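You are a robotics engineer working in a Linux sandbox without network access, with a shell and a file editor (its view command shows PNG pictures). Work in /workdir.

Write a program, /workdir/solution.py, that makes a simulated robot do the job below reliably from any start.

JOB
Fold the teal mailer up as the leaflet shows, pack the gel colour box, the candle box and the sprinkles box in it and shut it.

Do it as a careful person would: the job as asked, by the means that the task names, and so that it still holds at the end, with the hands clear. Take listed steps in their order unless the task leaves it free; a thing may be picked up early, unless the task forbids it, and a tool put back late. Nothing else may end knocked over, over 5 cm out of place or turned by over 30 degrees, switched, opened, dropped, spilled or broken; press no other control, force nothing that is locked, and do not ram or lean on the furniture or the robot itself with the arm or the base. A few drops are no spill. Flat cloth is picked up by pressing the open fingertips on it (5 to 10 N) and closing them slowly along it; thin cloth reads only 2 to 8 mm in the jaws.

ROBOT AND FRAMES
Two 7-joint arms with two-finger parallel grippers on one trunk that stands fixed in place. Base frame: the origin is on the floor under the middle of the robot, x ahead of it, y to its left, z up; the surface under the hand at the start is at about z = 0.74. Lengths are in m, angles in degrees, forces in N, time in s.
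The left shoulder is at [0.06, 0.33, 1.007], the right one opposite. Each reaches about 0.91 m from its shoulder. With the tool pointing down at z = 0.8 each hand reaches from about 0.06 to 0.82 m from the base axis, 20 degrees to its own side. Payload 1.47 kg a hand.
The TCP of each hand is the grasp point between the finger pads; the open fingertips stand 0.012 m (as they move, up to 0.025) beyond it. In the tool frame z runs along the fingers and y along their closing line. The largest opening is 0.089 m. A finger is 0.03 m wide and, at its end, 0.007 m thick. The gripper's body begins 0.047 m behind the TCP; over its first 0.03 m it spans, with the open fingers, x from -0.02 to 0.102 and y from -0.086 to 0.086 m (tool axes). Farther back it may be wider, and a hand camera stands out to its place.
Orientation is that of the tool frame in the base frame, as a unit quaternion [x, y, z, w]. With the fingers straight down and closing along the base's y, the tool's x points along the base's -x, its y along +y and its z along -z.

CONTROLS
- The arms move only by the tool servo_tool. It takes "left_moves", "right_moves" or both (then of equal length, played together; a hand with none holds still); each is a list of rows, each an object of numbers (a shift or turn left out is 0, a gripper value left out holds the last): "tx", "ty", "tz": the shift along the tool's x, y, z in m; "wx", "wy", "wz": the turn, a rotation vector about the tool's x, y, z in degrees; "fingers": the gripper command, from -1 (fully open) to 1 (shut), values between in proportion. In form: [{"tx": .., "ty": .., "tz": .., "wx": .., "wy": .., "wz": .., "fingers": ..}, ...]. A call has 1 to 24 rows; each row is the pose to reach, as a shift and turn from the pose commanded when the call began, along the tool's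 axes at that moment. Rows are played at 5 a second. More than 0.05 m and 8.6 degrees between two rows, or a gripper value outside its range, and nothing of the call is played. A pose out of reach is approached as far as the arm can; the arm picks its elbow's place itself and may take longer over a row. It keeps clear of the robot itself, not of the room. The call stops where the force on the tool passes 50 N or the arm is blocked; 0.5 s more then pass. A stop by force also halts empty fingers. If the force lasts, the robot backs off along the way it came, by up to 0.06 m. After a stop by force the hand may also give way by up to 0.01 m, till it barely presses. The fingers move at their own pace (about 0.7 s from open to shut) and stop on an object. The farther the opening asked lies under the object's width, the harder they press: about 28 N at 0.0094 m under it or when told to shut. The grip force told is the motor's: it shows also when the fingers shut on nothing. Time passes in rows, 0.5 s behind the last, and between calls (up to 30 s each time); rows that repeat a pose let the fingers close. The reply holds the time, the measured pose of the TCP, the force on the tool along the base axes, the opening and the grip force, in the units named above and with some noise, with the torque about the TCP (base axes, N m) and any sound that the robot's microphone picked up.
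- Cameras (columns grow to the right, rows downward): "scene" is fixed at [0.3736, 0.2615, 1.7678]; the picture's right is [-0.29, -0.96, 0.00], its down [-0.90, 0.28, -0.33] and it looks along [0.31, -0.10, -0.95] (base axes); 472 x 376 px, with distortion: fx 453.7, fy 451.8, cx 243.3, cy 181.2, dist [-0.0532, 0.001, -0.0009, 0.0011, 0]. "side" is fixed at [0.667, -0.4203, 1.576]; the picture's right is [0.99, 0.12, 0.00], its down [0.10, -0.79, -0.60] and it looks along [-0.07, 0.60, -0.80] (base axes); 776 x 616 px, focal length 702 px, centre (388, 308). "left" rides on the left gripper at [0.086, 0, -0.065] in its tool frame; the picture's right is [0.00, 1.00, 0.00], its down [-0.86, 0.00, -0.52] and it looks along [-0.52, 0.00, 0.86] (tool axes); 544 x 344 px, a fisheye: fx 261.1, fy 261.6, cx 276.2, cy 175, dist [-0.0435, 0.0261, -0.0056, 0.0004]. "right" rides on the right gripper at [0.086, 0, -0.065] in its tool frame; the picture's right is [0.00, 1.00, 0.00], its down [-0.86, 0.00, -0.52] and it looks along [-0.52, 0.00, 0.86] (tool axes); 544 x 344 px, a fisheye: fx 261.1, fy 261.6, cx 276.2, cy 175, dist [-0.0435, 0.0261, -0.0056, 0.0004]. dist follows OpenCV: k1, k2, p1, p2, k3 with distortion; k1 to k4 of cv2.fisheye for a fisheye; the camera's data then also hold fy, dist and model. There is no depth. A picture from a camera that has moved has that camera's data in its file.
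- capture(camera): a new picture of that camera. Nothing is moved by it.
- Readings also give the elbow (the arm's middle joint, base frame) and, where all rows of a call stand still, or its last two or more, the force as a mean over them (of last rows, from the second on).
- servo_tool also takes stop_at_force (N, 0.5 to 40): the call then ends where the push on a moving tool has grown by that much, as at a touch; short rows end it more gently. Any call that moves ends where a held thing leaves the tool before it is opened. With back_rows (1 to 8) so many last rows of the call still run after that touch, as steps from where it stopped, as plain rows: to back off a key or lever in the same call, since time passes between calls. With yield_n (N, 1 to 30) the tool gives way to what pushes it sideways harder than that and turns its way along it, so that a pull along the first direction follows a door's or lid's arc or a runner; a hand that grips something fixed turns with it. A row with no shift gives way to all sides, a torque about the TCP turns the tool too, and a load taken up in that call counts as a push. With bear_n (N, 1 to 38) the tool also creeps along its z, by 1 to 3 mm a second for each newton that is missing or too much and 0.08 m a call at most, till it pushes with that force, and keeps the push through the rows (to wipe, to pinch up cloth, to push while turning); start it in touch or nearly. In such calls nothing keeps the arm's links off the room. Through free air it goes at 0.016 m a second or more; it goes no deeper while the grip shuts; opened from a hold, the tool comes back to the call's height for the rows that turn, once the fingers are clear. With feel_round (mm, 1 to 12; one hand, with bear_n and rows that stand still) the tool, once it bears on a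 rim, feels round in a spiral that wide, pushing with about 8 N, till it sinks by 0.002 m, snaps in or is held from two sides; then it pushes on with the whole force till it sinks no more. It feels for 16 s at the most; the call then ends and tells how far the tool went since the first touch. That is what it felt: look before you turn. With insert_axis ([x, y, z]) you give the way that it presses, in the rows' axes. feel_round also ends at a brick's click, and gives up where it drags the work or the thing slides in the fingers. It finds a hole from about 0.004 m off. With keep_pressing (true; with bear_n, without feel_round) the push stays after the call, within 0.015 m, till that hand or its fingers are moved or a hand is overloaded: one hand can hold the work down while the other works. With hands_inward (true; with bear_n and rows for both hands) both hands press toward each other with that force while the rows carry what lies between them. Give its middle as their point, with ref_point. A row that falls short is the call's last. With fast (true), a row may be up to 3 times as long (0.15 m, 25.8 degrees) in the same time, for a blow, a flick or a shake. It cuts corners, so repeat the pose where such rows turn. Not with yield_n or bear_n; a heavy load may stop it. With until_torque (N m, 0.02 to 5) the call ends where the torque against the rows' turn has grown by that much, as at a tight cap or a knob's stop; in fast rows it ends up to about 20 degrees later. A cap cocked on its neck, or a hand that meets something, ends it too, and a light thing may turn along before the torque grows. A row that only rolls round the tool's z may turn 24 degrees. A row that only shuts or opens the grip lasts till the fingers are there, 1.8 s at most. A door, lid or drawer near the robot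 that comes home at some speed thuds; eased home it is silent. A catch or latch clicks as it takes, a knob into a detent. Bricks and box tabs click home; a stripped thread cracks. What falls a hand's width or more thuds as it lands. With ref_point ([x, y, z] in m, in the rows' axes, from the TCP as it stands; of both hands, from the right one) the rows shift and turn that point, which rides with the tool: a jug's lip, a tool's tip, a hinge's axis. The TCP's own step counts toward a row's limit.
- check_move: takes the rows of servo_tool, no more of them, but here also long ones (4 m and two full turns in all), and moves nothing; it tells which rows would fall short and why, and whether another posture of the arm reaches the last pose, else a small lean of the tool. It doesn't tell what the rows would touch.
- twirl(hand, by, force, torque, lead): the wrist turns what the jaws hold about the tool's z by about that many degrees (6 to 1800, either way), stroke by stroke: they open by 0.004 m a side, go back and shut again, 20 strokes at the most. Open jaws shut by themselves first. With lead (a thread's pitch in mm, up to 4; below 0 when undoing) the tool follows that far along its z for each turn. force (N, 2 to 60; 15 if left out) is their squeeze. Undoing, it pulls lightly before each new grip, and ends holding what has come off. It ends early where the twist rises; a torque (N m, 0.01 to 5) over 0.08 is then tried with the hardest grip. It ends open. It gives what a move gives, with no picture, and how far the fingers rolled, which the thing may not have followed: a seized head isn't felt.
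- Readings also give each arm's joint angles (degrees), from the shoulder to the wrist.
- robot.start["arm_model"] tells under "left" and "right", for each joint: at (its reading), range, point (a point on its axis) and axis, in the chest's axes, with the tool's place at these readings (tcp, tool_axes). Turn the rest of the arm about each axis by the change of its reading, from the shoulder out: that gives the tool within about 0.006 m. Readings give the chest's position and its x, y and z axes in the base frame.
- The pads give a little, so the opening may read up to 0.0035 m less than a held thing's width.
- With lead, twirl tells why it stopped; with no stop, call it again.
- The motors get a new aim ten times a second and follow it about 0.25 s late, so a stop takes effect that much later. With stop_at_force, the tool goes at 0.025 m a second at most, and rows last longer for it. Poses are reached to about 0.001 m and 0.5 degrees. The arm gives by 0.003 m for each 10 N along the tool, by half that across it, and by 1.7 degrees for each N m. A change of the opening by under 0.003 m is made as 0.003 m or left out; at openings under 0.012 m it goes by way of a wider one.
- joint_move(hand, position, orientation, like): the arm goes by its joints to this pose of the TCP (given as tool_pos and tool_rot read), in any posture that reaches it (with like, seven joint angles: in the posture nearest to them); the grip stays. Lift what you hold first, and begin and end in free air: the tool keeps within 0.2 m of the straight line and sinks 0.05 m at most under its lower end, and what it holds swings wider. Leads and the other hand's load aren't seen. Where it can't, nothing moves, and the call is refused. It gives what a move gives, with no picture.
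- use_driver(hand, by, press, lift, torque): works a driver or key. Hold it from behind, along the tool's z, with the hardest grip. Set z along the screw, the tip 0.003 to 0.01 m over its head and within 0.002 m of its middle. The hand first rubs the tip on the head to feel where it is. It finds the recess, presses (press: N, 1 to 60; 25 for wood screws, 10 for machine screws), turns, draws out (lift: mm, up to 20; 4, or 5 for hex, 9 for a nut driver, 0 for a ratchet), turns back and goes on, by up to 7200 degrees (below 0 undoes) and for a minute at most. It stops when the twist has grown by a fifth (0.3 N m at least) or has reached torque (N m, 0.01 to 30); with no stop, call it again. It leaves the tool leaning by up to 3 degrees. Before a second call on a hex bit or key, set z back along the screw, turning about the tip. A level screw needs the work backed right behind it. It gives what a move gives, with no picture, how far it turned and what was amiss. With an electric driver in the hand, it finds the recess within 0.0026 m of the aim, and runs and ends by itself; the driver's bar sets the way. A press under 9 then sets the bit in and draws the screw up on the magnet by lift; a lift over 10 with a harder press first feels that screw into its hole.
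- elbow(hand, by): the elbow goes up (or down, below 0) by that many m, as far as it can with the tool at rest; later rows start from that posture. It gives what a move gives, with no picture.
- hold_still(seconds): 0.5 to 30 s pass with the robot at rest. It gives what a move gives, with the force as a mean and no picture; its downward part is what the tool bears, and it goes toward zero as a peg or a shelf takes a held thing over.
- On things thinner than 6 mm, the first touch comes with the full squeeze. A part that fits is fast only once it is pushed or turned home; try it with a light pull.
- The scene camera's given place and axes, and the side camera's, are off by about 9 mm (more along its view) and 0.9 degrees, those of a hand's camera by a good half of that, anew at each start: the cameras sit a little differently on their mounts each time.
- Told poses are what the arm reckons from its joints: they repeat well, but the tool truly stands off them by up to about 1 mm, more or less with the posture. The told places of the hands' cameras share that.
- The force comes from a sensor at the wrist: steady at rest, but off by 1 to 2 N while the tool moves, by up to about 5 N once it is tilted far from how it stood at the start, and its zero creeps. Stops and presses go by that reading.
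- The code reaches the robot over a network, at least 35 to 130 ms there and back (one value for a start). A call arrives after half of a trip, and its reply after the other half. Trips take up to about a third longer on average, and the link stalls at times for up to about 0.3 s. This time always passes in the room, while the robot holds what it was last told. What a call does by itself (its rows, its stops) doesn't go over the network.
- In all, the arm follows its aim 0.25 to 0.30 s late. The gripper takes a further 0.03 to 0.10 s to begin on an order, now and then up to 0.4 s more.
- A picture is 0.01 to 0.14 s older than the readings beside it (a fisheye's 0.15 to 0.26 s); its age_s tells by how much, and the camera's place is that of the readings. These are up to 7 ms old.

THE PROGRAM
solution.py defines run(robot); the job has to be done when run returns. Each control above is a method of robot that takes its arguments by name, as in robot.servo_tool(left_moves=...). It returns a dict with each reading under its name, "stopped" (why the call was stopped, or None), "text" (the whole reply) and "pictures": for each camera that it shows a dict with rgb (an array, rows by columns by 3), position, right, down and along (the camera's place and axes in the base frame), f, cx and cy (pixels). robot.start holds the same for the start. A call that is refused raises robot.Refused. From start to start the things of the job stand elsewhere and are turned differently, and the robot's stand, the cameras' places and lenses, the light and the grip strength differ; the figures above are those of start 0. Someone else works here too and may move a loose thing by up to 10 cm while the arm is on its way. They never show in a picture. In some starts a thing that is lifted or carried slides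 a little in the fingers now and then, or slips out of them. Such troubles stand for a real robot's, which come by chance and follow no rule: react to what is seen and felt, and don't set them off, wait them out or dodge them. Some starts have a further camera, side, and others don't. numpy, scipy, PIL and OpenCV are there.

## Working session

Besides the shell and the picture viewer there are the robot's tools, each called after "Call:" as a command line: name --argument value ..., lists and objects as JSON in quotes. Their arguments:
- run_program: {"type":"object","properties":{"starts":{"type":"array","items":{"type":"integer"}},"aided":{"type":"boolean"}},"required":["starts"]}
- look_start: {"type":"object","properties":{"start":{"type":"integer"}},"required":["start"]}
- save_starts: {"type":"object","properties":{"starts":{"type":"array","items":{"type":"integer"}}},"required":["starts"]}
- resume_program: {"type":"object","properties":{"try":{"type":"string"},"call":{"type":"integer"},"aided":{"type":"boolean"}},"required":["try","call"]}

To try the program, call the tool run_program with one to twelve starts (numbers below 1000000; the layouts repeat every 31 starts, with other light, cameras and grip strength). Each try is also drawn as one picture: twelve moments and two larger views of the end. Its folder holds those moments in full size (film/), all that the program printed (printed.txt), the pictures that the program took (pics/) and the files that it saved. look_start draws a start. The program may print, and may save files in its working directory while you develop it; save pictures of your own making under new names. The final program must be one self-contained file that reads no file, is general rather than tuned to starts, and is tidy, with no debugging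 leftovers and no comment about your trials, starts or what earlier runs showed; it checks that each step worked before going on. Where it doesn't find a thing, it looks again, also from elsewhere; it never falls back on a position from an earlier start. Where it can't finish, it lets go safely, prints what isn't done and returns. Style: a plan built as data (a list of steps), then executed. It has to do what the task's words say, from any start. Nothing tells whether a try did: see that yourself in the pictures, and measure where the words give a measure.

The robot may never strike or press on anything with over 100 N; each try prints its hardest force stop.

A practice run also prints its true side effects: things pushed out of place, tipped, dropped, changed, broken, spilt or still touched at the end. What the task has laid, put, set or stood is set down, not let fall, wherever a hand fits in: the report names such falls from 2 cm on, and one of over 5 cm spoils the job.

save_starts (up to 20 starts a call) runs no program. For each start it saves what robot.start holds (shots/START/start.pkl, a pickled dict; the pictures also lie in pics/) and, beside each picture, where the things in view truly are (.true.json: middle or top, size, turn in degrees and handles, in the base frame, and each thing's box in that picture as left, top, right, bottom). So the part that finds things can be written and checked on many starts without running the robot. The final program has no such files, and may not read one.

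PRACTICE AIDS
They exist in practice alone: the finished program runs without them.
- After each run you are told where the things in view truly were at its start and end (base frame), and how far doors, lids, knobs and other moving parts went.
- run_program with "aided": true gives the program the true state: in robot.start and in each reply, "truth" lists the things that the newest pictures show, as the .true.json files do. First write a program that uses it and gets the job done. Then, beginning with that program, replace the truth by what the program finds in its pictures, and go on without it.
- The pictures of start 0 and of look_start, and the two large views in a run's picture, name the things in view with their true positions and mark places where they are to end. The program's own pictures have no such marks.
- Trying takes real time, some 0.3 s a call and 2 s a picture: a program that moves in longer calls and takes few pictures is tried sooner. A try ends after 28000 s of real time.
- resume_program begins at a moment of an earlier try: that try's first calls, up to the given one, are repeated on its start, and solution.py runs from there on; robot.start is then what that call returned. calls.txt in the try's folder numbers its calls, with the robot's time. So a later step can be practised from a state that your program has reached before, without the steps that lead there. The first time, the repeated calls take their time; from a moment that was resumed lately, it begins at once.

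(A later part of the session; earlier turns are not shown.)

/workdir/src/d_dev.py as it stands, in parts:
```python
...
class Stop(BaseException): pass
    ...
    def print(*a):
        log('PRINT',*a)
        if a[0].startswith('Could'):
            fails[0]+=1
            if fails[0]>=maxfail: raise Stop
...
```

```bash
cd /workdir/src; cat d_dev.py lg rs mk vlib.py; ls ../runs/064_start1001 ../runs/064_start1001/film; grep -n "^==" ../runs/064_start1001/log.txt | tail -40 | cut -c1-200
```

```text
# ================================================================= DEV HARNESS
import pickle
LOG=open('log.txt','w')
def log(*a):
    LOG.write(' '.join(map(str,a))+'\n');LOG.flush()
np.set_printoptions(precision=1,suppress=True,linewidth=200)
class Spy:
    def __init__(s,robot):
        s.r=robot;s.Refused=robot.Refused;s.start=dict(robot.start);s.T={};s.n=0;s.data=[];s.looks=[];s.fake=type(robot).__name__=='Fake';s.job=None
        s.resumed='arm_model' not in s.start or s.start.get('clock',0)>0
        s.take(s.start)
    def take(s,r):
        for t in r.get('truth') or []: s.T[t['name']]=dict(t,seen=s.n)
    def angles(s,r=None):
        ts=r.get('truth') or [] if r else s.T.values()
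        return ' '.join('%s=%.0f'%(''.join(w[0] for w in t['name'].split()[2:]),t['now']) for t in sorted(ts,key=lambda t:t['name']) if abs(t.get('now',0))>1.5)
    def note(s,r,kind):
        import sys
        s.n+=1;s.take(r);f=sys._getframe(2);who=[]
        while f and len(who)<1:
            if f.f_code.co_name not in('move','travel','picture','go','wait','feel'): who.append('%s:%d'%(f.f_code.co_name,f.f_lineno-f.f_code.co_firstlineno))
            f=f.f_back
        m=s.T.get('teal mailer',{})
        if 'clock' in r and 'left_force' in r:
            M=s.job.frame.R if s.job and s.job.frame else np.eye(3)
            F=lambda h:'%.0f,%.0f,%.0f'%tuple(np.round(M.T@r[h+'_force'])+0.)
            extra=[l for l in r['text'].split('\n') if 'short' in l or 'stopped' in l or 'heard' in l or 'click' in l]
            a=s.angles(r);old=getattr(s,'olda',{});new=dict(x.split('=') for x in a.split())
            for t in r.get('truth') or []:
                if 'now' in t: new.setdefault(''.join(w[0] for w in t['name'].split()[2:]),'0')
            for t in r.get('truth') or []:
                if t['name'] in ITEMS or 'board' in t['name']: new[t['name'][:3]]='%d,%d,%d/%d/%d'%(*[round(v*500)*2 for v in t['centre']],t['yaw'],t['tilt'])
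            ch=' '.join('%s=%s'%kv for kv in new.items() if old.get(kv[0],'0')!=kv[1]);old.update(new);s.olda=old
            mm='m%s,%s,%s/%d/%d'%(*[int(v*1000) for v in m['centre']],m['yaw'],m['tilt']) if m else ''
            log('#%d t%.0f'%(s.n,r['clock']),kind+who[0],mm if mm!=getattr(s,'oldm','') else '',ch,'L',F('left'),'R',F('right'),*[e[:230] for e in extra]);s.oldm=mm
        s.data.append((s.n,who[0],{k:v for k,v in r.items() if k not in('pictures',)},{k:tuple(v) for k,v in s.job.arms.aim.items()} if s.job else None))
        return r
    def servo_tool(s,**k): return s.note(s.r.servo_tool(**k),'')
    def hold_still(s,**k): return s.note(s.r.hold_still(**k),'W ')
    def joint_move(s,**k):
        try: return s.note(s.r.joint_move(**k),'J ')
        except s.Refused as e: s.n+=1;log('#%d refused'%s.n,k['hand'],e);raise
    def elbow(s,**k):
        q=s.job.arms.reading[k['hand']+'_joint angles']
        try: r=s.note(s.r.elbow(**k),'E ');log('note elbow',k['hand'],*np.int32(q),'->',*np.int32(r[k['hand']+'_joint angles']),r['stopped'] or '');return r
        except s.Refused as e: s.n+=1;log('#%d refused'%s.n,k['hand'],e);raise
    def capture(s,**k): return s.note(s.r.capture(**k),'P ')
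    def check_move(s,**k): s.n+=1;return s.r.check_move(**k)
_chain=Chain.__init__
def _init(self,start,hand): _chain(self,start if 'arm_model' in start and not start.get('clock') else START0,hand)
Chain.__init__=_init

def state_of(job):
    return dict(frame=job.frame and (*job.frame.origin[:2],job.frame.yaw),angles=dict(job.angles),locked=set(job.locked),holder=job.holder,mounts=dict(job.eyes.mounts),tints=dict(job.eyes.tints),
        aim={k:tuple(v) for k,v in job.arms.aim.items()},zero=dict(job.arms.zero),extra={k:v for k,v in vars(job).items() if isinstance(v,(int,float,bool,str))})
def nm(n): return n if isinstance(n,str) else n[0][:2]+''.join({-1:'-',1:'+'}[v] for v in n[1:])
class Stop(BaseException): pass
_run=run
def dev_run(robot,first=0,last=None,offset=0,state=None,sub=0,maxfail=4):
    global require,print,STEP,PLAN,locate,track,SPY
    import sys,time as _t,base64,zlib
    SPY=spy=Spy(robot);spy.n=offset;states=[];fails=[0]
    def print(*a):
        log('PRINT',*a)
        if a[0].startswith('Could'):
            fails[0]+=1
            if fails[0]>=maxfail: raise Stop
    if spy.fake: require=lambda c,m:None
    init=Job.__init__
    def job_init(job,r):
        init(job,r);spy.job=job
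        if state:
            S,room=pickle.loads(zlib.decompress(base64.b64decode(state)))
            job.frame=Frame(*S['frame']);job.angles,job.locked,job.holder=S['angles'],S['locked'],S['holder'];job.eyes.mounts,job.eyes.tints=S['mounts'],S['tints']
            job.arms.aim={k:Pose(*v) for k,v in S['aim'].items()};job.arms.zero=S['zero'];vars(job).update(S['extra'])
            job.room=Room.__new__(Room);vars(job.room).update(room)
        if spy.fake: fake_setup(job,spy)
    Job.__init__=job_init
    look=Job.look;_track=track;shares=[]
    def track(*a):
        r=_track(*a);shares.append(r[0]);return r
    def logged_look(job,*changed):
        S=state_of(job);t0=_t.process_time();shares.clear();f=sys._getframe(1)
        while f.f_code.co_name in('confirm','approach','pin','clamp'): f=f.f_back
        try: return look(job,*changed)
        finally:
            spy.looks.append(dict(S,n=spy.n,who=f.f_code.co_name,changed=changed,T=dict(spy.T),after=state_of(job)))
            txt='look #%d %s ag %s %.1fs'%(spy.n,f.f_code.co_name,'/'.join('%.2f'%x for x in shares),_t.process_time()-t0)
            if 'teal mailer' in spy.T:
                tf,ta=true_frame(spy),true_angles(spy)
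                log(txt,'err %.1f,%.1f,%.1f'%(*tf.to_local(job.frame.origin)[:2],wrap(job.frame.yaw-tf.yaw)),*['%s=%.0f(%.0f)'%(nm(k),job.angles.get(k,0),v) for k,v in ta.items() if k in changed or abs(job.angles.get(k,0)-v)>6 and k not in job.locked])
            else: log(txt,'at %.0f,%.0f,%.0f'%(*job.frame.origin[:2],job.frame.yaw),*['%s=%.0f'%(nm(k),v) for k,v in job.angles.items() if k in changed or abs(S['angles'].get(k,0)-v)>5])
    if not spy.fake:
        Job.look=logged_look
        _locate=locate
        def locate(view,item,foot,*a):
            r=_locate(view,item,foot,*a);name=[k for k,v in ITEMS.items() if v==item][0];t=spy.T.get(name)
            log('look #%d'%spy.n,view.name,name[:3],'foot',foot,r and '%.0f,%.0f,%.0f'%(*r.origin[:2],r.yaw),'err %.1f,%.1f,%.1f'%(*(r.origin[:2]-np.array(t['centre'][:2])*1000),wrap(r.yaw-t['yaw'],180)) if t and r else '')
            return r
    def wrapped(i,j,action):
        def f(job,*a):
            global STEP
            STEP=i;states.append(dict(state_of(job),n=spy.n,stage=i,sub=j,who=action.__name__))
            log('== %d.%d'%(i,j),action.__name__,*a,'#%d'%spy.n,'t%.0f'%job.arms.reading['clock'],'|',spy.angles() if j==0 and not spy.fake else '');action(job,*a)
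        return f
    PLAN=[(name,[(wrapped(i,j,a),*r) for j,(a,*r) in enumerate(steps)]) for i,(name,steps) in enumerate(PLAN)][first:last]
    if sub:
        def skipping(a,once=[]):
            def f(job,*r):
                if a in once: a(job,*r)
                once.append(a)
            return f
        PLAN[0][1][:sub]=[(skipping(a),*r) for a,*r in PLAN[0][1][:sub]]
    try: _run(spy)
    except Stop: log('PRINT stopped by the harness')
    except Exception:
        import traceback;log('PRINT',traceback.format_exc())
        if spy.fake: raise
    if not spy.fake:
        spy.capture(camera='scene');log('== end',spy.angles());pickle.dump(spy.data,open('data.pkl','wb'));pickle.dump(spy.looks,open('looks.pkl','wb'))
        pickle.dump((states,spy.job.room and vars(spy.job.room)),open('states.pkl','wb'))
#!/bin/bash
# usage: lg dir from to
awk -v a=$2 -v b=$3 '/^#/{n=substr($1,2)+0} n>=a&&n<=b' /workdir/runs/$1/log.txt | sed 's/  */ /g' | cut -c1-${4:-170}
#!/usr/bin/env python3
# usage: rs rundir stage.sub[:occurrence] last [extra dev_run args]; prints the call to resume from
import sys,pickle,os,base64,zlib,numpy as np
run,at,last=sys.argv[1:4];extra=sys.argv[4:];at,_,occ=at.partition(':');i,j=map(int,at.split('.'))
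states,room=pickle.load(open(f'/workdir/runs/{run}/states.pkl','rb'))
S=[s for s in states if (s['stage'],s['sub'])==(i,j)][int(occ or 0)]
room={k:np.int16(v) if isinstance(v,np.ndarray) and v.size>1000 else v for k,v in room.items()}
os.system(f'/workdir/src/mk "{i},{last},sub={j},offset={S["n"]},state=STATE,{",".join(extra)}"')
open('/workdir/solution.py','a').write('STATE=%r\n'%base64.b64encode(zlib.compress(pickle.dumps((S,room)))))
print('resume from call',S['n'])
#!/bin/bash
# usage: mk "args of dev_run"
cd /workdir/src; cat a_core.py $(ls b_*.py 2>/dev/null) c_job.py ../dev/model0.py d_dev.py e_truth.py > ../solution.py; echo "def run(robot): dev_run(robot,$1)" >> ../solution.py
import pickle,json,glob,sys,os,time
for f in ['a_core.py']+sorted(glob.glob('/workdir/src/b_*.py'))+['c_job.py']: exec(compile(open(os.path.join('/workdir/src',f)).read(),f,'exec'))
exec(open('/workdir/src/e_truth.py').read())
np.set_printoptions(precision=1,suppress=True,linewidth=200)
log=print;nm=None
def shot(s):
    st=pickle.load(open(f'/workdir/shots/{s}/start.pkl','rb'));T={}
    for f in glob.glob(f'/workdir/shots/{s}/pics/*.true.json'):
        for t in json.load(open(f))['things']: T[t['name']]=dict(t,seen=0)
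    return st,T
class TT:
    def __init__(s,T): s.T=T
def mosaic(ims,cols,w=None,labels=None):
    out=[]
    for i,im in enumerate(ims):
        im=np.ascontiguousarray(np.uint8(np.clip(im,0,255))[...,::-1])
        if w:
            h=int(w*ims[0].shape[0]/ims[0].shape[1]);s=min(w/im.shape[1],h/im.shape[0]);r=cv2.resize(im,None,fx=s,fy=s,interpolation=cv2.INTER_AREA)[:h,:w];im=np.zeros((h,w,3),np.uint8);im[:r.shape[0],:r.shape[1]]=r
        if labels: cv2.putText(im,str(labels[i]),(3,12),0,.4,(0,0,255),1)
        out.append(im)
    while len(out)%cols: out.append(out[0]*0)
    cv2.imwrite('/workdir/v/a.png',np.vstack([np.hstack(out[i:i+cols]) for i in range(0,len(out),cols)]))
def looks(run): return pickle.load(open(f'/workdir/runs/{run}/looks.pkl','rb'))
def nm(n): return n if isinstance(n,str) else n[0]+''.join({-1:'-',1:'+'}[v] for v in n[1:])
def overlay(v,frame,angles):
    im=np.ascontiguousarray(v.picture['rgb']).copy();px=v.project(SHAPE.place(frame,angles)[0])
    for i in range(len(PANELS)): cv2.polylines(im,[np.int32(np.clip(px[SHAPE.panel==i],-3000,3000)*8)],True,(255,0,255),1,cv2.LINE_AA,3)
    return im
def ferr(f,t): return np.r_[t.to_local(f.origin)[:2],wrap(f.yaw-t.yaw)]
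def pic(run,n,name):
    p=json.load(open(f'/workdir/runs/{run}/pics/{n:03d}_{name}.json'));p['rgb']=cv2.imread(f'/workdir/runs/{run}/pics/{n:03d}_{name}.png')[...,::-1].copy();return p
def views_of(run,L):
    e=Eyes(None);e.mounts,e.tints=L['mounts'],L['tints']
    return e.develop([View(c,pic(run,L['n']-2+i,c)) for i,c in enumerate(Eyes.CAMERAS)])
def look_at(run,n):
    L=[l for l in looks(run) if l['n']==n][0];return L,views_of(run,L)
def pic(run,n,name):
    d=f'/workdir/runs/{run}/';caps=[int(l.split()[0]) for l in open(d+'calls.txt') if 'capture' in l]
    fs=[f for f in sorted(glob.glob(d+'pics/*.png')) if '/000_' not in f];f=fs[caps.index(n)-len(caps)];assert name in f,f
    p=json.load(open(f[:-3]+'json'));p['rgb']=cv2.imread(f)[...,::-1].copy();return p
../runs/064_start1001:
calls.txt
data.pkl
film
film.png
log.txt
looks.pkl
pics
printed.txt
solution.py
states.pkl

../runs/064_start1001/film:
00_0s.png
01_81s.png
02_224s.png
03_395s.png
04_504s.png
05_590s.png
06_674s.png
07_724s.png
08_775s.png
09_829s.png
10_863s.png
11_892s.png
149:== 5.4 roll_side 1 #182 t316 | 
159:== 5.5 let_go 1 #191 t331 | 
161:== 6.0 hold_right_wall #192 t333 | bw=88 fw=90 lbe=90 lfe=90 liw=18 lwt=3 l=-11 rbe=90 rfe=90 riw=93 row=90 rwt=87
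173:== 6.1 raise_side -1 #205 t361 | 
182:== 6.2 roll_side -1 #217 t374 | 
192:== 6.3 let_go -1 #226 t388 | 
194:== 7.0 set_tray [(205, 0, 0), (205, 90, 0)] #227 t390 | bw=88 fw=90 lbe=90 lfe=90 liw=92 low=90 lwt=88 l=-11 rbe=90 rfe=90 riw=94 row=90 rwt=86
200:== 8.0 pick gel colour box #232 t400 | bw=89 fw=90 lbe=90 lfe=90 liw=92 low=90 lwt=88 l=-11 rbe=90 rfe=90 riw=94 row=90 rwt=85
214:== 8.1 put_in gel colour box -24 #242 t413 | 
224:== 8.2 push_aside gel colour box -60 #255 t427 | 
233:== 9.0 pick candle box #263 t437 | bw=89 fw=90 lbe=90 lfe=90 liw=92 low=90 lwt=88 l=-11 rbe=90 rfe=90 riw=94 row=90 rwt=85
247:== 9.1 put_in candle box 24 #273 t449 | 
257:== 9.2 push_aside candle box 62 #286 t463 | 
266:== 10.0 pick sprinkles box #294 t473 | bw=89 fw=90 lbe=90 lfe=90 liw=92 low=90 lwt=88 l=-11 rbe=90 rfe=90 riw=94 row=90 rwt=85
280:== 10.1 put_in sprinkles box 2 #304 t487 | 
302:== 10.0 pick sprinkles box #326 t525 | bw=89 fw=90 lbe=90 lfe=90 liw=92 low=90 lwt=88 l=-11 rbe=90 rfe=90 riw=94 row=90 rwt=85
316:== 10.1 put_in sprinkles box 2 #336 t538 | 
326:== 10.2 seen_in_tray sprinkles box #349 t552 | 
329:== 11.0 set_tray #351 t553 | bw=89 fw=90 lbe=90 lfe=90 liw=92 low=90 lwt=88 l=-11 rbe=90 rfe=90 riw=94 row=90 rwt=85
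342:== 11.1 pinch_lid #367 t573 | 
349:== 11.2 fold_flap #375 t582 | 
358:== 11.3 fold_wing 1 #387 t613 | 
364:== 12.0 hold_beside_wing #394 t630 | bw=91 fw=90 lbe=90 lfe=90 liw=92 low=90 lwt=87 rbe=90 rfe=90 riw=96 rlw=93 row=90 rwt=84 tf=84
374:== 12.1 fold_wing -1 #407 t649 | 
380:== 13.0 lower_lid #414 t665 | bw=89 fw=90 lbe=90 lfe=90 liw=92 llw=91 low=90 lwt=87 l=-6 rbe=90 rfe=90 riw=97 rlw=93 row=90 rwt=83 tf=84
393:== 13.1 hold_lid #430 t688 | 
396:== 13.2 tuck #434 t693 | 
403:== 13.3 press_home #444 t705 | 
407:== 13.4 inspect #447 t712 | 
434:== 13.0 lower_lid #476 t755 | bw=91 fw=90 lbe=90 lfe=90 liw=93 llw=90 low=90 lwt=86 l=75 rbe=90 rfe=90 riw=98 rlw=93 row=90 rwt=82 tf=101
445:== 13.1 hold_lid #490 t770 | 
448:== 13.2 tuck #494 t774 | 
455:== 13.3 press_home #504 t788 | 
460:== 13.4 inspect #508 t796 | 
487:== 13.0 lower_lid #537 t838 | bw=91 fw=90 lbe=90 lfe=90 liw=93 llw=90 low=90 lwt=86 l=73 rbe=90 rfe=90 riw=98 rlw=93 row=90 rwt=82 tf=102
498:== 13.1 hold_lid #551 t853 | 
501:== 13.2 tuck #555 t858 | 
508:== 13.3 press_home #565 t872 | 
513:== 13.4 inspect #569 t880 | 
522:== end bw=91 fw=90 lbe=90 lfe=90 liw=93 llw=90 low=90 lwt=86 l=72 rbe=90 rfe=90 riw=98 rlw=93 row=90 rwt=82 tf=102
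```

```bash
cd /workdir/src; ./lg 064_start1001 255 456 200
```

```text
#255 t427 put_in:20 L 0,0,1 R 0,1,-1
== 8.2 push_aside gel colour box -60 #255 t427 | 
#256 t428 seen_in_tray:3 L 1,0,1 R 0,1,0
look #257 right gel foot 3.0 482,223,-2 err 2.6,0.6,-0.7
#258 t430 push_aside:8 L 1,0,1 R 0,1,0
#259 t432 push_aside:9 L 0,0,1 R 0,1,0
#260 t435 push_aside:10 gel=480,260,752/0/0 L 1,0,1 R 0,1,0
#261 t436 push_aside:11 L 1,0,1 R 0,1,0
#262 t437 seen_in_tray:3 L 1,0,1 R 0,1,0
look #263 right gel foot 3.0 484,261,-1 err 5.3,1.5,-0.6
== 9.0 pick candle box #263 t437 | bw=89 fw=90 lbe=90 lfe=90 liw=92 low=90 lwt=88 l=-11 rbe=90 rfe=90 riw=94 row=90 rwt=85
#264 t440 find:4 L 1,-1,1 R 0,1,0
look #266 right can foot 8.0 419,-91,94 err -0.8,0.6,-0.0
#267 t443 pick:6 L 1,0,1 R 0,1,0
look #268 right can foot 8.0 420,-93,94 err -0.2,-0.7,-0.3
look #268 right gel foot 8.0 None 
look #268 right spr foot 8.0 514,-92,87 err 1.5,-1.7,0.2
#269 t444 pick:6 L 1,0,1 R 0,1,0
look #270 right can foot 8.0 420,-93,94 err 0.0,-0.8,-0.4
look #270 right gel foot 8.0 None 
look #270 right spr foot 8.0 None 
#271 t445 pick:17 L 1,0,1 R 0,1,0
#272 t448 pick:18 L 1,0,1 R 0,1,0
#273 t449 pick:19 can=420,-92,758/-86/0 L 0,-1,1 R 0,1,0
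== 9.1 put_in candle box 24 #273 t449 | 
#274 t451 put_in:9 can=462,-90,782/-40/0 L 1,0,1 R 0,0,-1
look #277 put_in ag 0.99 0.3s err -0.1,-0.8,-0.2
#278 t455 put_in:11 can=478,176,836/0/0 L 0,0,0 R 0,1,-1
look #281 put_in ag 0.97 0.3s err -0.2,-0.8,-0.2
look #282 right can foot 84.5 480,174,-2 err 1.7,-0.5,-2.0
#283 t457 put_in:17 can=482,176,784/0/0 L 0,0,1 R 0,0,0
#284 t460 put_in:18 can=480,176,752/0/0 L 0,0,1 R 0,1,0 stopped in row 12 (right hand): the force on the tool changed by as much as was asked; the commanded pose now lies on the row's line, as far alo
#285 t462 put_in:19 L 1,-1,1 R 0,0,-1
#286 t463 put_in:20 L 0,-1,1 R 0,1,0
== 9.2 push_aside candle box 62 #286 t463 | 
#287 t464 seen_in_tray:3 L 1,-1,1 R 0,0,0
look #288 right can foot 3.0 484,174,1 err 3.2,-1.1,0.6
#289 t466 push_aside:8 L 1,-1,1 R 0,0,0
#290 t468 push_aside:9 L 1,0,1 R 0,1,0
#291 t471 push_aside:10 can=480,132,752/-1/0 L 1,0,1 R 0,0,-1
#292 t472 push_aside:11 L 1,-1,0 R 0,1,0
#293 t473 seen_in_tray:3 L 0,0,0 R 0,0,0
look #294 right can foot 3.0 485,130,-0 err 3.6,-2.3,0.9
== 10.0 pick sprinkles box #294 t473 | bw=89 fw=90 lbe=90 lfe=90 liw=92 low=90 lwt=88 l=-11 rbe=90 rfe=90 riw=94 row=90 rwt=85
#295 t476 find:4 L 0,0,1 R 0,1,-1
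look #297 right spr foot 8.0 513,-90,86 err 0.6,-0.5,-0.5
#298 t480 pick:6 L 0,-1,1 R 0,1,0
look #299 right spr foot 8.0 512,-91,86 err -0.2,-1.2,-0.5
look #299 right gel foot 8.0 None 
look #299 right can foot 8.0 None 
#300 t482 pick:6 L 0,0,1 R 0,1,-1
look #301 right spr foot 8.0 512,-92,86 err -0.1,-1.7,-0.5
look #301 right gel foot 8.0 None 
look #301 right can foot 8.0 None 
#302 t483 pick:17 L 0,0,1 R 0,1,0
#303 t485 pick:18 L 0,0,1 R 0,1,0
#304 t487 pick:19 L 0,0,1 R 0,1,0
== 10.1 put_in sprinkles box 2 #304 t487 | 
#305 t489 put_in:9 spr=486,-90,758/-66/0 L 0,-1,1 R 0,1,0 stopped in row 8 (right hand): the held thing left the tool; the commanded pose is now the measured one
PRINT Could not pack the sprinkles box: stopped in row 8 (right hand): the held thing left the tool; the commanded pose is now the measured one
#306 t490 withdraw:6 L 0,-1,1 R 0,1,0
#307 t492 withdraw:13 L 0,0,0 R 1,1,0
#308 t493 withdraw:6 L 0,0,0 R 0,1,0
#309 t494 withdraw:13 L 0,0,1 R 0,1,0
#310 t497 turn_hand:6 L 0,0,0 R 0,1,-1
#311 t500 J turn_hand:8 L 0,0,0 R 0,1,-1
#312 t501 turn_hand:6 L 0,0,0 R 0,1,-1
#313 t504 J turn_hand:8 L 0,0,0 R 0,1,-1
#314 t505 turn_hand:6 L 0,0,1 R 0,1,-1
#315 t508 J turn_hand:8 L 0,-1,0 R 0,1,-1
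#316 t509 view_from:2 L 0,0,1 R 0,1,-1
#317 t510 turn_hand:6 L 0,0,1 R 0,1,-1
#318 t513 J turn_hand:8 L 0,0,1 R 0,1,-1
#319 t514 view_from:2 L 1,0,1 R 1,0,-1
look #322 take_stock ag 1.00 0.9s err 0.2,-0.5,-0.1 wa-=91(90) wa+=87(89) lid=-8(-11) flap=0(-1) wi-=0(0) wi+=1(0)
#323 t517 turn_hand:6 L 0,0,0 R 1,0,-1
#324 t519 J turn_hand:8 L 1,-1,1 R 1,0,-1
#325 t522 turn_hand:6 L 1,0,0 R 0,1,-1
#326 t525 J turn_hand:8 L 1,0,1 R 0,0,-1
== 10.0 pick sprinkles box #326 t525 | bw=89 fw=90 lbe=90 lfe=90 liw=92 low=90 lwt=88 l=-11 rbe=90 rfe=90 riw=94 row=90 rwt=85
#327 t529 find:4 L 1,0,0 R 1,1,-1
look #329 right spr foot 8.0 487,-90,113 err 1.1,-0.4,-0.9
#330 t531 pick:6 L 0,0,0 R 0,1,0
look #331 right spr foot 8.0 487,-91,113 err 0.7,-1.0,-0.6
look #331 right gel foot 8.0 None 
look #331 right can foot 8.0 None 
#332 t532 pick:6 L 0,0,0 R 0,0,0
look #333 right spr foot 8.0 487,-91,113 err 1.2,-1.2,-0.7
look #333 right gel foot 8.0 None 
look #333 right can foot 8.0 None 
#334 t534 pick:17 L 0,0,1 R 0,1,-1
#335 t536 pick:18 L 0,0,0 R 0,1,0
#336 t538 pick:19 L 0,-1,0 R 1,1,0
== 10.1 put_in sprinkles box 2 #336 t538 | 
#337 t539 put_in:9 spr=464,-90,784/-40/0 L 0,0,1 R 0,1,-1
look #340 put_in ag 1.00 0.4s err 0.9,-0.1,-0.1
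#341 t543 put_in:11 spr=478,196,836/0/0 L 0,0,1 R 1,1,-1
look #344 put_in ag 0.97 0.5s err 0.6,-0.4,-0.2
look #345 right spr foot 84.5 480,197,0 err 1.6,0.8,0.0
#346 t546 put_in:17 spr=484,196,784/0/0 L 0,0,0 R 0,1,-1
#347 t549 put_in:18 spr=484,196,756/0/0 L 0,0,0 R 1,1,0 stopped in row 11 (right hand): the force on the tool changed by as much as was asked; the commanded pose now lies on the row's line, as far alo
#348 t550 put_in:19 can=480,130,752/0/0 spr=482,196,752/0/0 L 0,0,0 R 0,1,0
#349 t552 put_in:20 L 0,0,0 R 0,1,0
== 10.2 seen_in_tray sprinkles box #349 t552 | 
#350 t553 seen_in_tray:3 L 0,0,0 R 0,1,0
look #351 right spr foot 3.0 485,197,-1 err 3.2,-0.0,-0.8
== 11.0 set_tray #351 t553 | bw=89 fw=90 lbe=90 lfe=90 liw=92 low=90 lwt=88 l=-11 rbe=90 rfe=90 riw=94 row=90 rwt=85
#352 t554 turn_hand:6 L 0,0,0 R 1,1,0
#353 t556 J turn_hand:8 L 1,0,1 R 1,1,0
look #356 set_tray ag 0.99 0.3s err -0.3,-0.6,-0.1
#357 t560 turn_hand:6 L 0,0,1 R 0,1,-1
#358 t561 J turn_hand:8 L 0,0,1 R 0,1,-1
#359 t563 approach:3 L 0,0,0 R 0,1,0
look #362 set_tray ag 0.99 0.4s err -0.4,-0.6,-0.1
#363 t566 clamp:3 L 0,0,1 R 0,1,0
#364 t568 pinch:1 m480,199,742/-90/0 riw=95 can=480,132,752/0/0 spr=484,196,752/0/0 L 0,-1,1 R 0,1,0
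#365 t569 set_tray:10 m480,200,742/-90/0 L 0,0,1 R 0,1,0
#366 t571 slide:3 m480,129,742/-90/0 gel=480,188,752/0/0 can=482,60,752/0/0 spr=482,128,752/0/0 L 1,0,1 R 1,1,0
#367 t573 let_go:2 m480,130,741/-90/0 rwt=84 gel=480,190,752/0/0 L 0,0,1 R 1,1,-1
== 11.1 pinch_lid #367 t573 | 
#368 t575 pinch_lid:5 L 0,0,1 R 1,1,0
#369 t576 approach:3 L 0,0,1 R 0,1,0
look #372 pinch_lid ag 0.97 0.5s err 0.4,-0.7,0.1
#373 t580 pinch_lid:7 L 0,0,1 R 1,1,0
#374 t581 pinch:1 m496,130,741/-90/0 bw=90 lwt=87 l=0 gel=496,192,752/-1/0 can=496,62,752/0/0 spr=496,128,752/0/0 L 0,-1,4 R 1,1,0
#375 t582 pinch_lid:9 m481,130,742/-89/0 bw=91 gel=480,192,752/0/0 can=482,62,752/1/0 spr=480,128,752/0/0 L 1,0,0 R 1,1,0
== 11.2 fold_flap #375 t582 | 
#376 t584 turn_hand:6 m481,131,742/-89/0 l=-2 can=482,62,752/0/0 L 0,0,1 R 1,1,-1
#377 t589 J turn_hand:8 m481,130,742/-90/0 can=480,62,752/0/0 L 1,0,0 R 2,1,-1
look #380 fold_flap ag 0.92 0.3s err 1.7,-1.5,-0.1
#381 t592 fold_flap:8 L 1,0,0 R 2,1,0
#382 t596 fold_flap:9 m480,131,742/-90/0 riw=96 tf=139 l=0 gel=476,192,752/0/0 can=480,64,752/0/0 L 0,1,-1 R 2,-1,3
#383 t611 W fold_flap:10 can=480,62,752/0/0 L 0,1,-1 R 2,0,3
#384 t613 fold_flap:11 m481,130,742/-90/0 tf=84 gel=478,192,752/0/0 L 0,0,1 R 2,0,0
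look #387 fold_flap ag 0.98 1.0s err 1.3,-1.3,-0.1 flap=84(84)
== 11.3 fold_wing 1 #387 t613 | 
#388 t617 fold_wing:8 L 1,0,0 R 3,0,-1
#389 t620 fold_wing:9 m481,132,742/-90/0 rlw=156 gel=476,192,752/0/0 can=480,64,752/1/0 spr=478,128,752/0/0 L -2,1,0 R 4,-1,-1
#390 t628 W fold_wing:10 m481,131,742/-89/0 rlw=157 can=480,62,752/1/0 L -1,0,0 R 4,-1,-1
#391 t630 fold_wing:11 m481,130,742/-90/0 rlw=93 can=480,60,752/1/0 L 1,0,0 R 3,0,-1
look #394 fold_wing ag 0.97 0.5s err 1.4,-1.8,0.1 wi+=90(93)
== 12.0 hold_beside_wing #394 t630 | bw=91 fw=90 lbe=90 lfe=90 liw=92 low=90 lwt=87 rbe=90 rfe=90 riw=96 rlw=93 row=90 rwt=84 tf=84
#395 t634 turn_hand:6 L 1,0,0 R 1,1,0
#396 t640 J turn_hand:8 L 1,0,0 R 1,1,0
#397 t642 hold_beside_wing:3 m481,130,742/-89/0 L 0,0,0 R 1,1,0
#398 t643 approach:3 L 1,0,0 R 1,1,0
look #401 hold_beside_wing ag 0.93 0.3s err 1.0,-0.5,0.2 wi+=83(93)
#402 t646 clamp:3 m481,130,742/-90/0 l=-2 L 0,0,1 R 1,1,0
#403 t648 pinch:1 m481,130,742/-89/0 riw=97 gel=476,190,752/0/0 L 1,-1,1 R -1,1,0
#404 t649 let_go:2 m480,129,742/-89/0 l=-6 can=478,60,752/1/0 L 1,0,1 R 1,2,0
look #407 hold_beside_wing ag 0.95 0.7s err 1.1,-0.1,0.3 lid=-5(-6) wi+=82(93)
== 12.1 fold_wing -1 #407 t649 | 
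#408 t652 fold_wing:8 m480,130,742/-89/0 rwt=83 spr=476,128,752/1/0 L 0,0,1 R 0,1,1
#409 t655 fold_wing:9 m481,128,742/-90/0 llw=153 gel=476,188,752/0/0 can=480,60,752/0/0 spr=480,126,752/0/0 L -1,-1,1 R 2,1,2
#410 t664 W fold_wing:10 m480,129,742/-89/0 can=478,60,752/1/0 spr=478,128,752/0/0 L 0,-1,1 R 2,1,2
#411 t665 fold_wing:11 bw=89 llw=91 gel=476,190,752/0/0 spr=476,128,752/1/0 L 1,0,1 R 1,0,1
look #414 fold_wing ag 0.94 0.6s err 1.0,-0.1,0.2 wi-=87(91) wi+=82(93)
== 13.0 lower_lid #414 t665 | bw=89 fw=90 lbe=90 lfe=90 liw=92 llw=91 low=90 lwt=87 l=-6 rbe=90 rfe=90 riw=97 rlw=93 row=90 rwt=83 tf=84
#415 t669 turn_hand:6 l=-3 L 0,0,0 R 1,1,1
#416 t672 J turn_hand:8 gel=476,190,752/1/0 L 1,0,0 R 1,1,1
#417 t674 approach:3 m480,129,741/-89/0 llw=90 L 0,0,0 R 0,1,0
look #420 lower_lid ag 0.80 0.3s err -0.7,-0.0,0.1 wi+=82(93)
#421 t676 lower_lid:9 m480,129,742/-89/0 L 0,0,1 R 2,0,2
#422 t678 lower_lid:10 tf=92 l=0 L 1,0,6 R 0,1,0
#423 t680 let_go:2 m480,129,741/-89/0 rwt=82 tf=91 L 1,0,6 R 1,1,0
#424 t681 lower_lid:13 L -1,0,5 R 1,1,0
#425 t682 turn_hand:6 bw=90 liw=93 lwt=86 L 0,0,6 R 1,1,0
#426 t685 J turn_hand:8 L 0,-1,5 R 3,0,0
#427 t688 lower_lid:15 m485,129,741/-89/0 bw=91 l=51 tf=84 gel=480,190,752/0/0 can=484,60,752/1/0 spr=482,128,752/0/0 L 0,-1,3 R 3,0,0
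look #430 lower_lid ag 0.98 0.7s err 0.7,0.4,-0.1 lid=51(51) wi+=82(93)
== 13.1 hold_lid #430 t688 | 
#431 t693 approach:3 l=54 tf=83 spr=484,128,752/0/0 L 1,1,5 R 3,0,-1
look #434 hold_lid ag 0.99 0.3s err 0.9,-0.7,-0.0 wi+=83(93)
== 13.2 tuck #434 t693 | 
#435 t696 tuck:7 m484,129,741/-89/0 l=53 can=482,60,752/1/0 spr=482,128,752/0/0 L 1,1,4 R 3,0,0
#436 t698 tuck:8 l=56 riw=98 tf=120 L 0,0,2 R 3,-3,1
look #439 tuck ag 0.96 0.3s err 2.2,-0.7,0.4 flap=112(120) wi+=81(93)
#440 t702 tuck:12 m483,129,741/-89/0 l=72 tf=107 gel=478,190,752/1/0 spr=480,126,752/1/0 L 0,4,7 R 3,-2,0
#441 t705 tuck:14 m481,129,741/-89/0 l=76 tf=101 gel=476,188,752/1/0 can=480,60,752/1/0 L 0,1,4 R 3,0,0
look #444 tuck ag 0.98 0.8s err 1.7,-0.2,-0.5 flap=96(101) wi+=81(93)
== 13.3 press_home #444 t705 | 
#445 t707 press_home:1 l=79 tf=99 L 0,3,10 R 2,0,0
#446 t709 bear_down:2 L 0,4,32 R 3,0,0
#447 t712 press_home:3 m480,129,741/-89/0 l=75 tf=101 spr=478,126,752/1/0 L 0,0,1 R 3,0,0
== 13.4 inspect #447 t712 | 
#448 t714 turn_hand:6 L 1,-1,0 R 1,1,0
#449 t716 J turn_hand:8 L 1,0,1 R 0,1,0
#450 t718 turn_hand:6 L 1,0,1 R 0,1,0
#451 t722 J turn_hand:8 L 0,0,1 R 0,1,0
#452 t724 view_from:2 L 1,0,1 R 1,1,0
look #455 inspect ag 1.00 0.6s err 1.0,-0.1,0.0 lid=76(75) wi+=81(93)
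PRINT Could not shut the lid: the fold lid stands at only 76 degrees
#456 t726 withdraw:6 L 0,-1,1 R 0,1,0
```

```bash
cd /workdir/src; cat > /tmp/bx.py <<'E'
import pickle,glob,sys,numpy as np
for d in sorted(sum([glob.glob(f'/workdir/runs/{n}_*') for n in sys.argv[1:]],[])):
    try: data=pickle.load(open(d+'/data.pkl','rb'))
    except Exception: continue
    T={};out=[]
    def loc(n):
        m=T['teal mailer'];a=np.radians(m['yaw']);v=(np.array(T[n]['centre'])-m['centre'])*1000
        return '%.1f,%.1f'%(v[0]*np.cos(a)+v[1]*np.sin(a),-v[0]*np.sin(a)+v[1]*np.cos(a))
    for n,who,r,aim in data:
        for t in r.get('truth') or []: T[t['name']]=t
        if not T: continue
        if who=='push_aside:10':
            m=T['teal mailer'];a=np.radians(m['yaw']);v=(np.array(r['right_tool_pos'])-m['centre'])*1000;x=v[0]*np.cos(a)+v[1]*np.sin(a)
            nme='gel colour box' if x<0 else 'candle box'
            out.append('%s %s (tool %.1f w%.1f)'%(nme[:3],loc(nme),x,r['right_grip_width']*1000))
        if who=='lower_lid:9':
            out.append('| '+' '.join(loc(k) for k in('gel colour box','sprinkles box','candle box')));
            out.append(' '.join('%s=%.0f'%(''.join(w[0] for w in t['name'].split()[2:]),t['now']) for t in T.values() if 'now' in t and ('wall top' in t['name'])))
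            break
    if out: print(d[14:],*out)
print([ (k,T[k].get('size')) for k in T if 'box' in k])
E
python3 /tmp/bx.py 04? 05? 06?
```

```text
Traceback (most recent call last):
  File "/tmp/bx.py", line 9, in <module>
    for n,who,r,aim in data:
        ^^^^^^^^^^^
ValueError: too many values to unpack (expected 4)
```

```bash
cd /workdir/src; sed -i 's/for n,who,r,aim in data:/for n,who,r,aim in [x for x in data if len(x)==4]:/' /tmp/bx.py; python3 /tmp/bx.py '04[5-9]' '05?' '06?'
```

```text
047_start1 | -22.2,9.6 2.6,22.0 31.7,18.6 lwt=81 rwt=76
047_start10 | -68.0,-1.0 1.0,1.0 69.0,1.0 lwt=80 rwt=77
047_start19 | -70.0,1.2 -2.0,-2.0 67.1,2.8 lwt=80 rwt=77
048_start31 gel -59.0,1.0 (tool -19.1 w0.0) can 61.0,0.1 (tool 23.3 w0.0) | -61.1,-2.9 2.0,-1.0 62.9,-4.1 lwt=81 rwt=78
048_start38 gel -60.0,2.0 (tool -19.2 w0.0) can 62.0,2.0 (tool 23.5 w0.0) | -61.0,0.0 1.0,-0.0 61.0,-3.0 lwt=79 rwt=77
048_start39 gel -60.0,0.0 (tool -19.2 w0.0) can 63.0,5.0 (tool 23.5 w0.0) | -58.9,-5.0 3.0,1.1 65.0,3.1 lwt=79 rwt=77
048_start40 gel -59.1,3.0 (tool -18.7 w0.0) can 60.9,4.1 (tool 22.8 w0.0) | -59.0,0.0 2.0,-1.0 61.0,-0.1 lwt=79 rwt=77
048_start43 gel -58.0,2.0 (tool -17.7 w0.0) can 64.0,4.0 (tool 24.7 w0.0) | -58.0,-4.0 6.0,3.0 65.0,2.0 lwt=79 rwt=79
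048_start48 gel -57.0,0.0 (tool -16.4 w0.0) can 63.0,5.0 (tool 24.4 w0.0) | -58.1,-3.0 4.0,-2.1 64.1,2.9 lwt=81 rwt=78
048_start50 gel -61.0,5.0 (tool -20.5 w0.0) can 60.0,5.0 (tool 22.1 w0.0) | -62.0,1.9 1.1,-6.0 62.0,1.1 lwt=78 rwt=78
048_start51 gel -58.0,2.0 (tool -17.9 w0.0) can 62.0,4.0 (tool 23.7 w0.0) | -60.0,-1.0 3.0,-2.1 63.0,0.9 lwt=79 rwt=78
048_start53 gel -60.0,1.0 (tool -19.0 w0.0) can 62.0,4.0 (tool 23.1 w0.0) | -60.0,-2.0 1.0,-1.0 61.0,-2.1 lwt=79 rwt=78
048_start54 gel -60.0,5.0 (tool -19.4 w0.0) can 60.0,6.0 (tool 20.5 w0.0) | -61.0,-2.0 -1.0,-2.0 60.0,-0.0 lwt=82 rwt=78
048_start55 gel -57.0,2.0 (tool -16.8 w0.0) can 64.0,2.0 (tool 24.0 w0.0) | -59.1,-5.0 3.9,-4.1 64.9,-6.1 lwt=80 rwt=76
050_start33 gel -58.1,5.0 (tool -17.9 w0.0) can 61.0,2.1 (tool 23.1 w0.0) | -58.0,-0.0 2.0,-2.0 62.0,-1.9 lwt=79 rwt=77
050_start35 gel -59.0,2.0 (tool -18.8 w0.0) can 61.0,3.0 (tool 22.5 w0.0) | -59.0,-5.0 2.0,1.0 62.0,-3.0 lwt=79 rwt=77
050_start37 gel -59.0,3.0 (tool -17.8 w0.0) can 62.0,6.0 (tool 24.2 w0.0) | -60.0,1.0 2.0,1.0 63.0,1.0 lwt=78 rwt=77
050_start39 gel -58.0,4.0 (tool -18.0 w0.0) can 63.0,4.0 (tool 23.7 w0.0) | -59.0,-1.0 4.0,-1.0 67.0,-0.0 lwt=80 rwt=77
050_start44 gel -60.0,1.0 (tool -19.3 w0.0) can 62.0,5.0 (tool 23.7 w0.0) | -59.1,-4.0 3.0,-2.1 64.0,0.9 lwt=80 rwt=78
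050_start46 gel -59.0,3.0 (tool -18.3 w0.0) can 62.0,5.0 (tool 22.5 w0.0) | -60.1,-3.0 3.0,-0.1 64.0,0.9 lwt=80 rwt=77
050_start47 gel -56.0,0.0 (tool -16.3 w0.0) can 62.0,4.0 (tool 23.6 w0.0) | -59.0,-4.0 4.0,-0.0 65.0,1.0 lwt=79 rwt=79
050_start49 gel -59.0,3.0 (tool -18.1 w0.0) can 60.0,3.0 (tool 21.8 w0.0) | -61.0,5.0 1.0,2.0 61.0,-0.0 lwt=78 rwt=79
050_start52 gel -62.0,3.0 (tool -21.9 w0.0) can 61.0,5.0 (tool 21.0 w0.0) | -61.0,-1.0 2.0,-3.0 61.0,3.0 lwt=79 rwt=78
050_start56 gel -59.0,2.0 (tool -17.1 w0.0) can 63.0,2.0 (tool 23.6 w0.0) | -59.1,-3.0 2.9,-5.1 63.0,-3.1 lwt=79 rwt=78
050_start57 gel -59.9,4.0 (tool -19.3 w0.0) can 60.1,4.0 (tool 21.5 w0.0) | -59.1,-0.9 1.1,2.0 61.1,0.9 lwt=79 rwt=78
050_start58 gel -59.0,2.0 (tool -17.3 w0.0) can 62.0,3.0 (tool 24.1 w0.0) | -60.0,-1.0 3.0,-0.0 64.0,-1.0 lwt=81 rwt=78
051_start169 gel -57.0,6.0 (tool -17.4 w0.0) can 62.0,3.0 (tool 22.1 w0.0) | -61.1,2.9 1.0,-1.0 62.0,0.1 lwt=87 rwt=84
051_start59 gel -59.0,5.0 (tool -19.4 w0.0) can 63.0,5.0 (tool 23.7 w0.0) | -59.0,1.0 3.0,1.9 62.0,1.9 lwt=81 rwt=82
051_start60 gel -60.0,7.0 (tool -18.9 w0.0) can 62.0,6.0 (tool 23.6 w0.0) | -58.9,4.1 2.1,2.9 62.1,0.8 lwt=88 rwt=77
051_start61 gel -60.0,2.0 (tool -18.8 w0.0) can 61.0,4.0 (tool 22.8 w0.0) | -61.0,-4.0 1.0,-4.0 62.0,-3.0 lwt=88 rwt=83
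051_start63 gel -59.0,6.0 (tool -18.3 w0.0) can 62.0,2.0 (tool 22.5 w0.0) | -60.0,1.0 2.0,-2.0 63.0,-0.9 lwt=86 rwt=82
051_start65 gel -62.0,3.0 (tool -21.0 w0.0) can 59.0,2.0 (tool 21.3 w0.0) | -61.0,-3.1 1.0,-2.0 62.0,0.1 lwt=90 rwt=84
051_start67 gel -61.0,2.0 (tool -20.1 w0.0) can 62.0,8.0 (tool 23.7 w0.0) | -60.0,1.0 3.1,3.9 65.1,6.9 lwt=87 rwt=84
051_start70 gel -59.0,1.0 (tool -18.0 w0.0) can 62.0,1.0 (tool 23.5 w0.0) | -58.0,-5.0 3.0,-4.0 64.0,-4.0 lwt=79 rwt=85
051_start71 gel -58.0,1.0 (tool -17.3 w0.0) can 62.0,4.0 (tool 24.0 w0.0) | -58.1,-4.0 5.0,-1.1 65.0,0.9 lwt=84 rwt=83
051_start72 gel -60.0,3.0 (tool -19.5 w0.0) can 61.0,1.0 (tool 21.4 w0.0) | -61.0,-2.0 1.0,3.0 63.0,-4.0 lwt=86 rwt=83
051_start73 gel -60.0,5.0 (tool -18.4 w0.0) can 61.0,3.0 (tool 22.7 w0.0) | -59.0,0.0 2.0,-0.0 62.0,-0.1 lwt=84 rwt=81
051_start81 gel -60.0,3.0 (tool -19.8 w0.0)
064_start1000 gel -60.0,6.0 (tool -19.7 w0.0) can 56.0,4.0 (tool 21.3 w0.0) | -61.0,3.0 1.0,-0.0 63.0,1.0 lwt=86 rwt=87
064_start1001 gel -60.0,-1.0 (tool -19.3 w0.0) can 67.0,1.0 (tool 23.1 w0.0) | -61.1,-3.9 1.9,-3.0 69.0,-3.2 lwt=87 rwt=83
064_start1003 gel -57.0,3.0 (tool -16.2 w0.0) can 63.0,5.0 (tool 24.4 w0.0) | -58.0,-1.0 5.0,2.1 65.0,2.1 lwt=88 rwt=76
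064_start1006 gel -60.0,3.0 (tool -17.9 w0.0) can 60.0,2.0 (tool 22.0 w0.0) | -62.0,2.0 1.0,-1.0 62.0,-0.0 lwt=91 rwt=86
064_start1012 gel -59.0,3.0 (tool -17.6 w0.0) can 63.0,6.0 (tool 23.7 w0.0) | -60.0,-2.0 1.9,-5.0 62.0,-0.1 lwt=88 rwt=85
064_start1013 gel -56.0,-0.0 (tool -16.6 w0.0) can 62.1,2.9 (tool 22.8 w0.0) | -58.2,-5.0 4.0,-1.1 65.0,-1.3 lwt=88 rwt=85
064_start1014 gel -58.0,2.0 (tool -17.5 w0.0) can 62.0,3.0 (tool 23.2 w0.0) | -58.0,-4.0 4.0,-2.0 64.0,-1.0 lwt=87 rwt=88
064_start1015 gel -61.0,4.0 (tool -21.3 w0.0) can 61.0,2.0 (tool 21.4 w0.0) | -61.0,-1.0 -0.0,-6.0 61.0,-6.0 lwt=79 rwt=86
064_start46 gel -60.0,3.0 (tool -19.1 w0.0) can 61.0,4.0 (tool 22.0 w0.0) | -58.0,-2.0 3.0,-3.0 63.0,-0.0 lwt=89 rwt=86
064_start60 gel -59.0,2.0 (tool -18.7 w0.0) can 63.0,7.0 (tool 24.3 w0.0) | -59.1,-0.9 3.1,1.9 63.1,1.8 lwt=86 rwt=76
064_start70 gel -60.0,1.0 (tool -18.9 w0.0) can 62.0,4.0 (tool 23.8 w0.0) | -60.0,-5.0 3.0,-6.0 64.0,-2.0 lwt=89 rwt=85
064_start81 gel -59.0,5.0 (tool -19.1 w0.0) can 62.0,6.0 (tool 22.9 w0.0) | -59.0,3.0 3.0,1.0 62.0,3.0 lwt=87 rwt=84
[('gel colour box', [0.095, 0.05, 0.018]), ('candle box', [0.09, 0.046, 0.019]), ('sprinkles box', [0.08, 0.052, 0.02])]
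```

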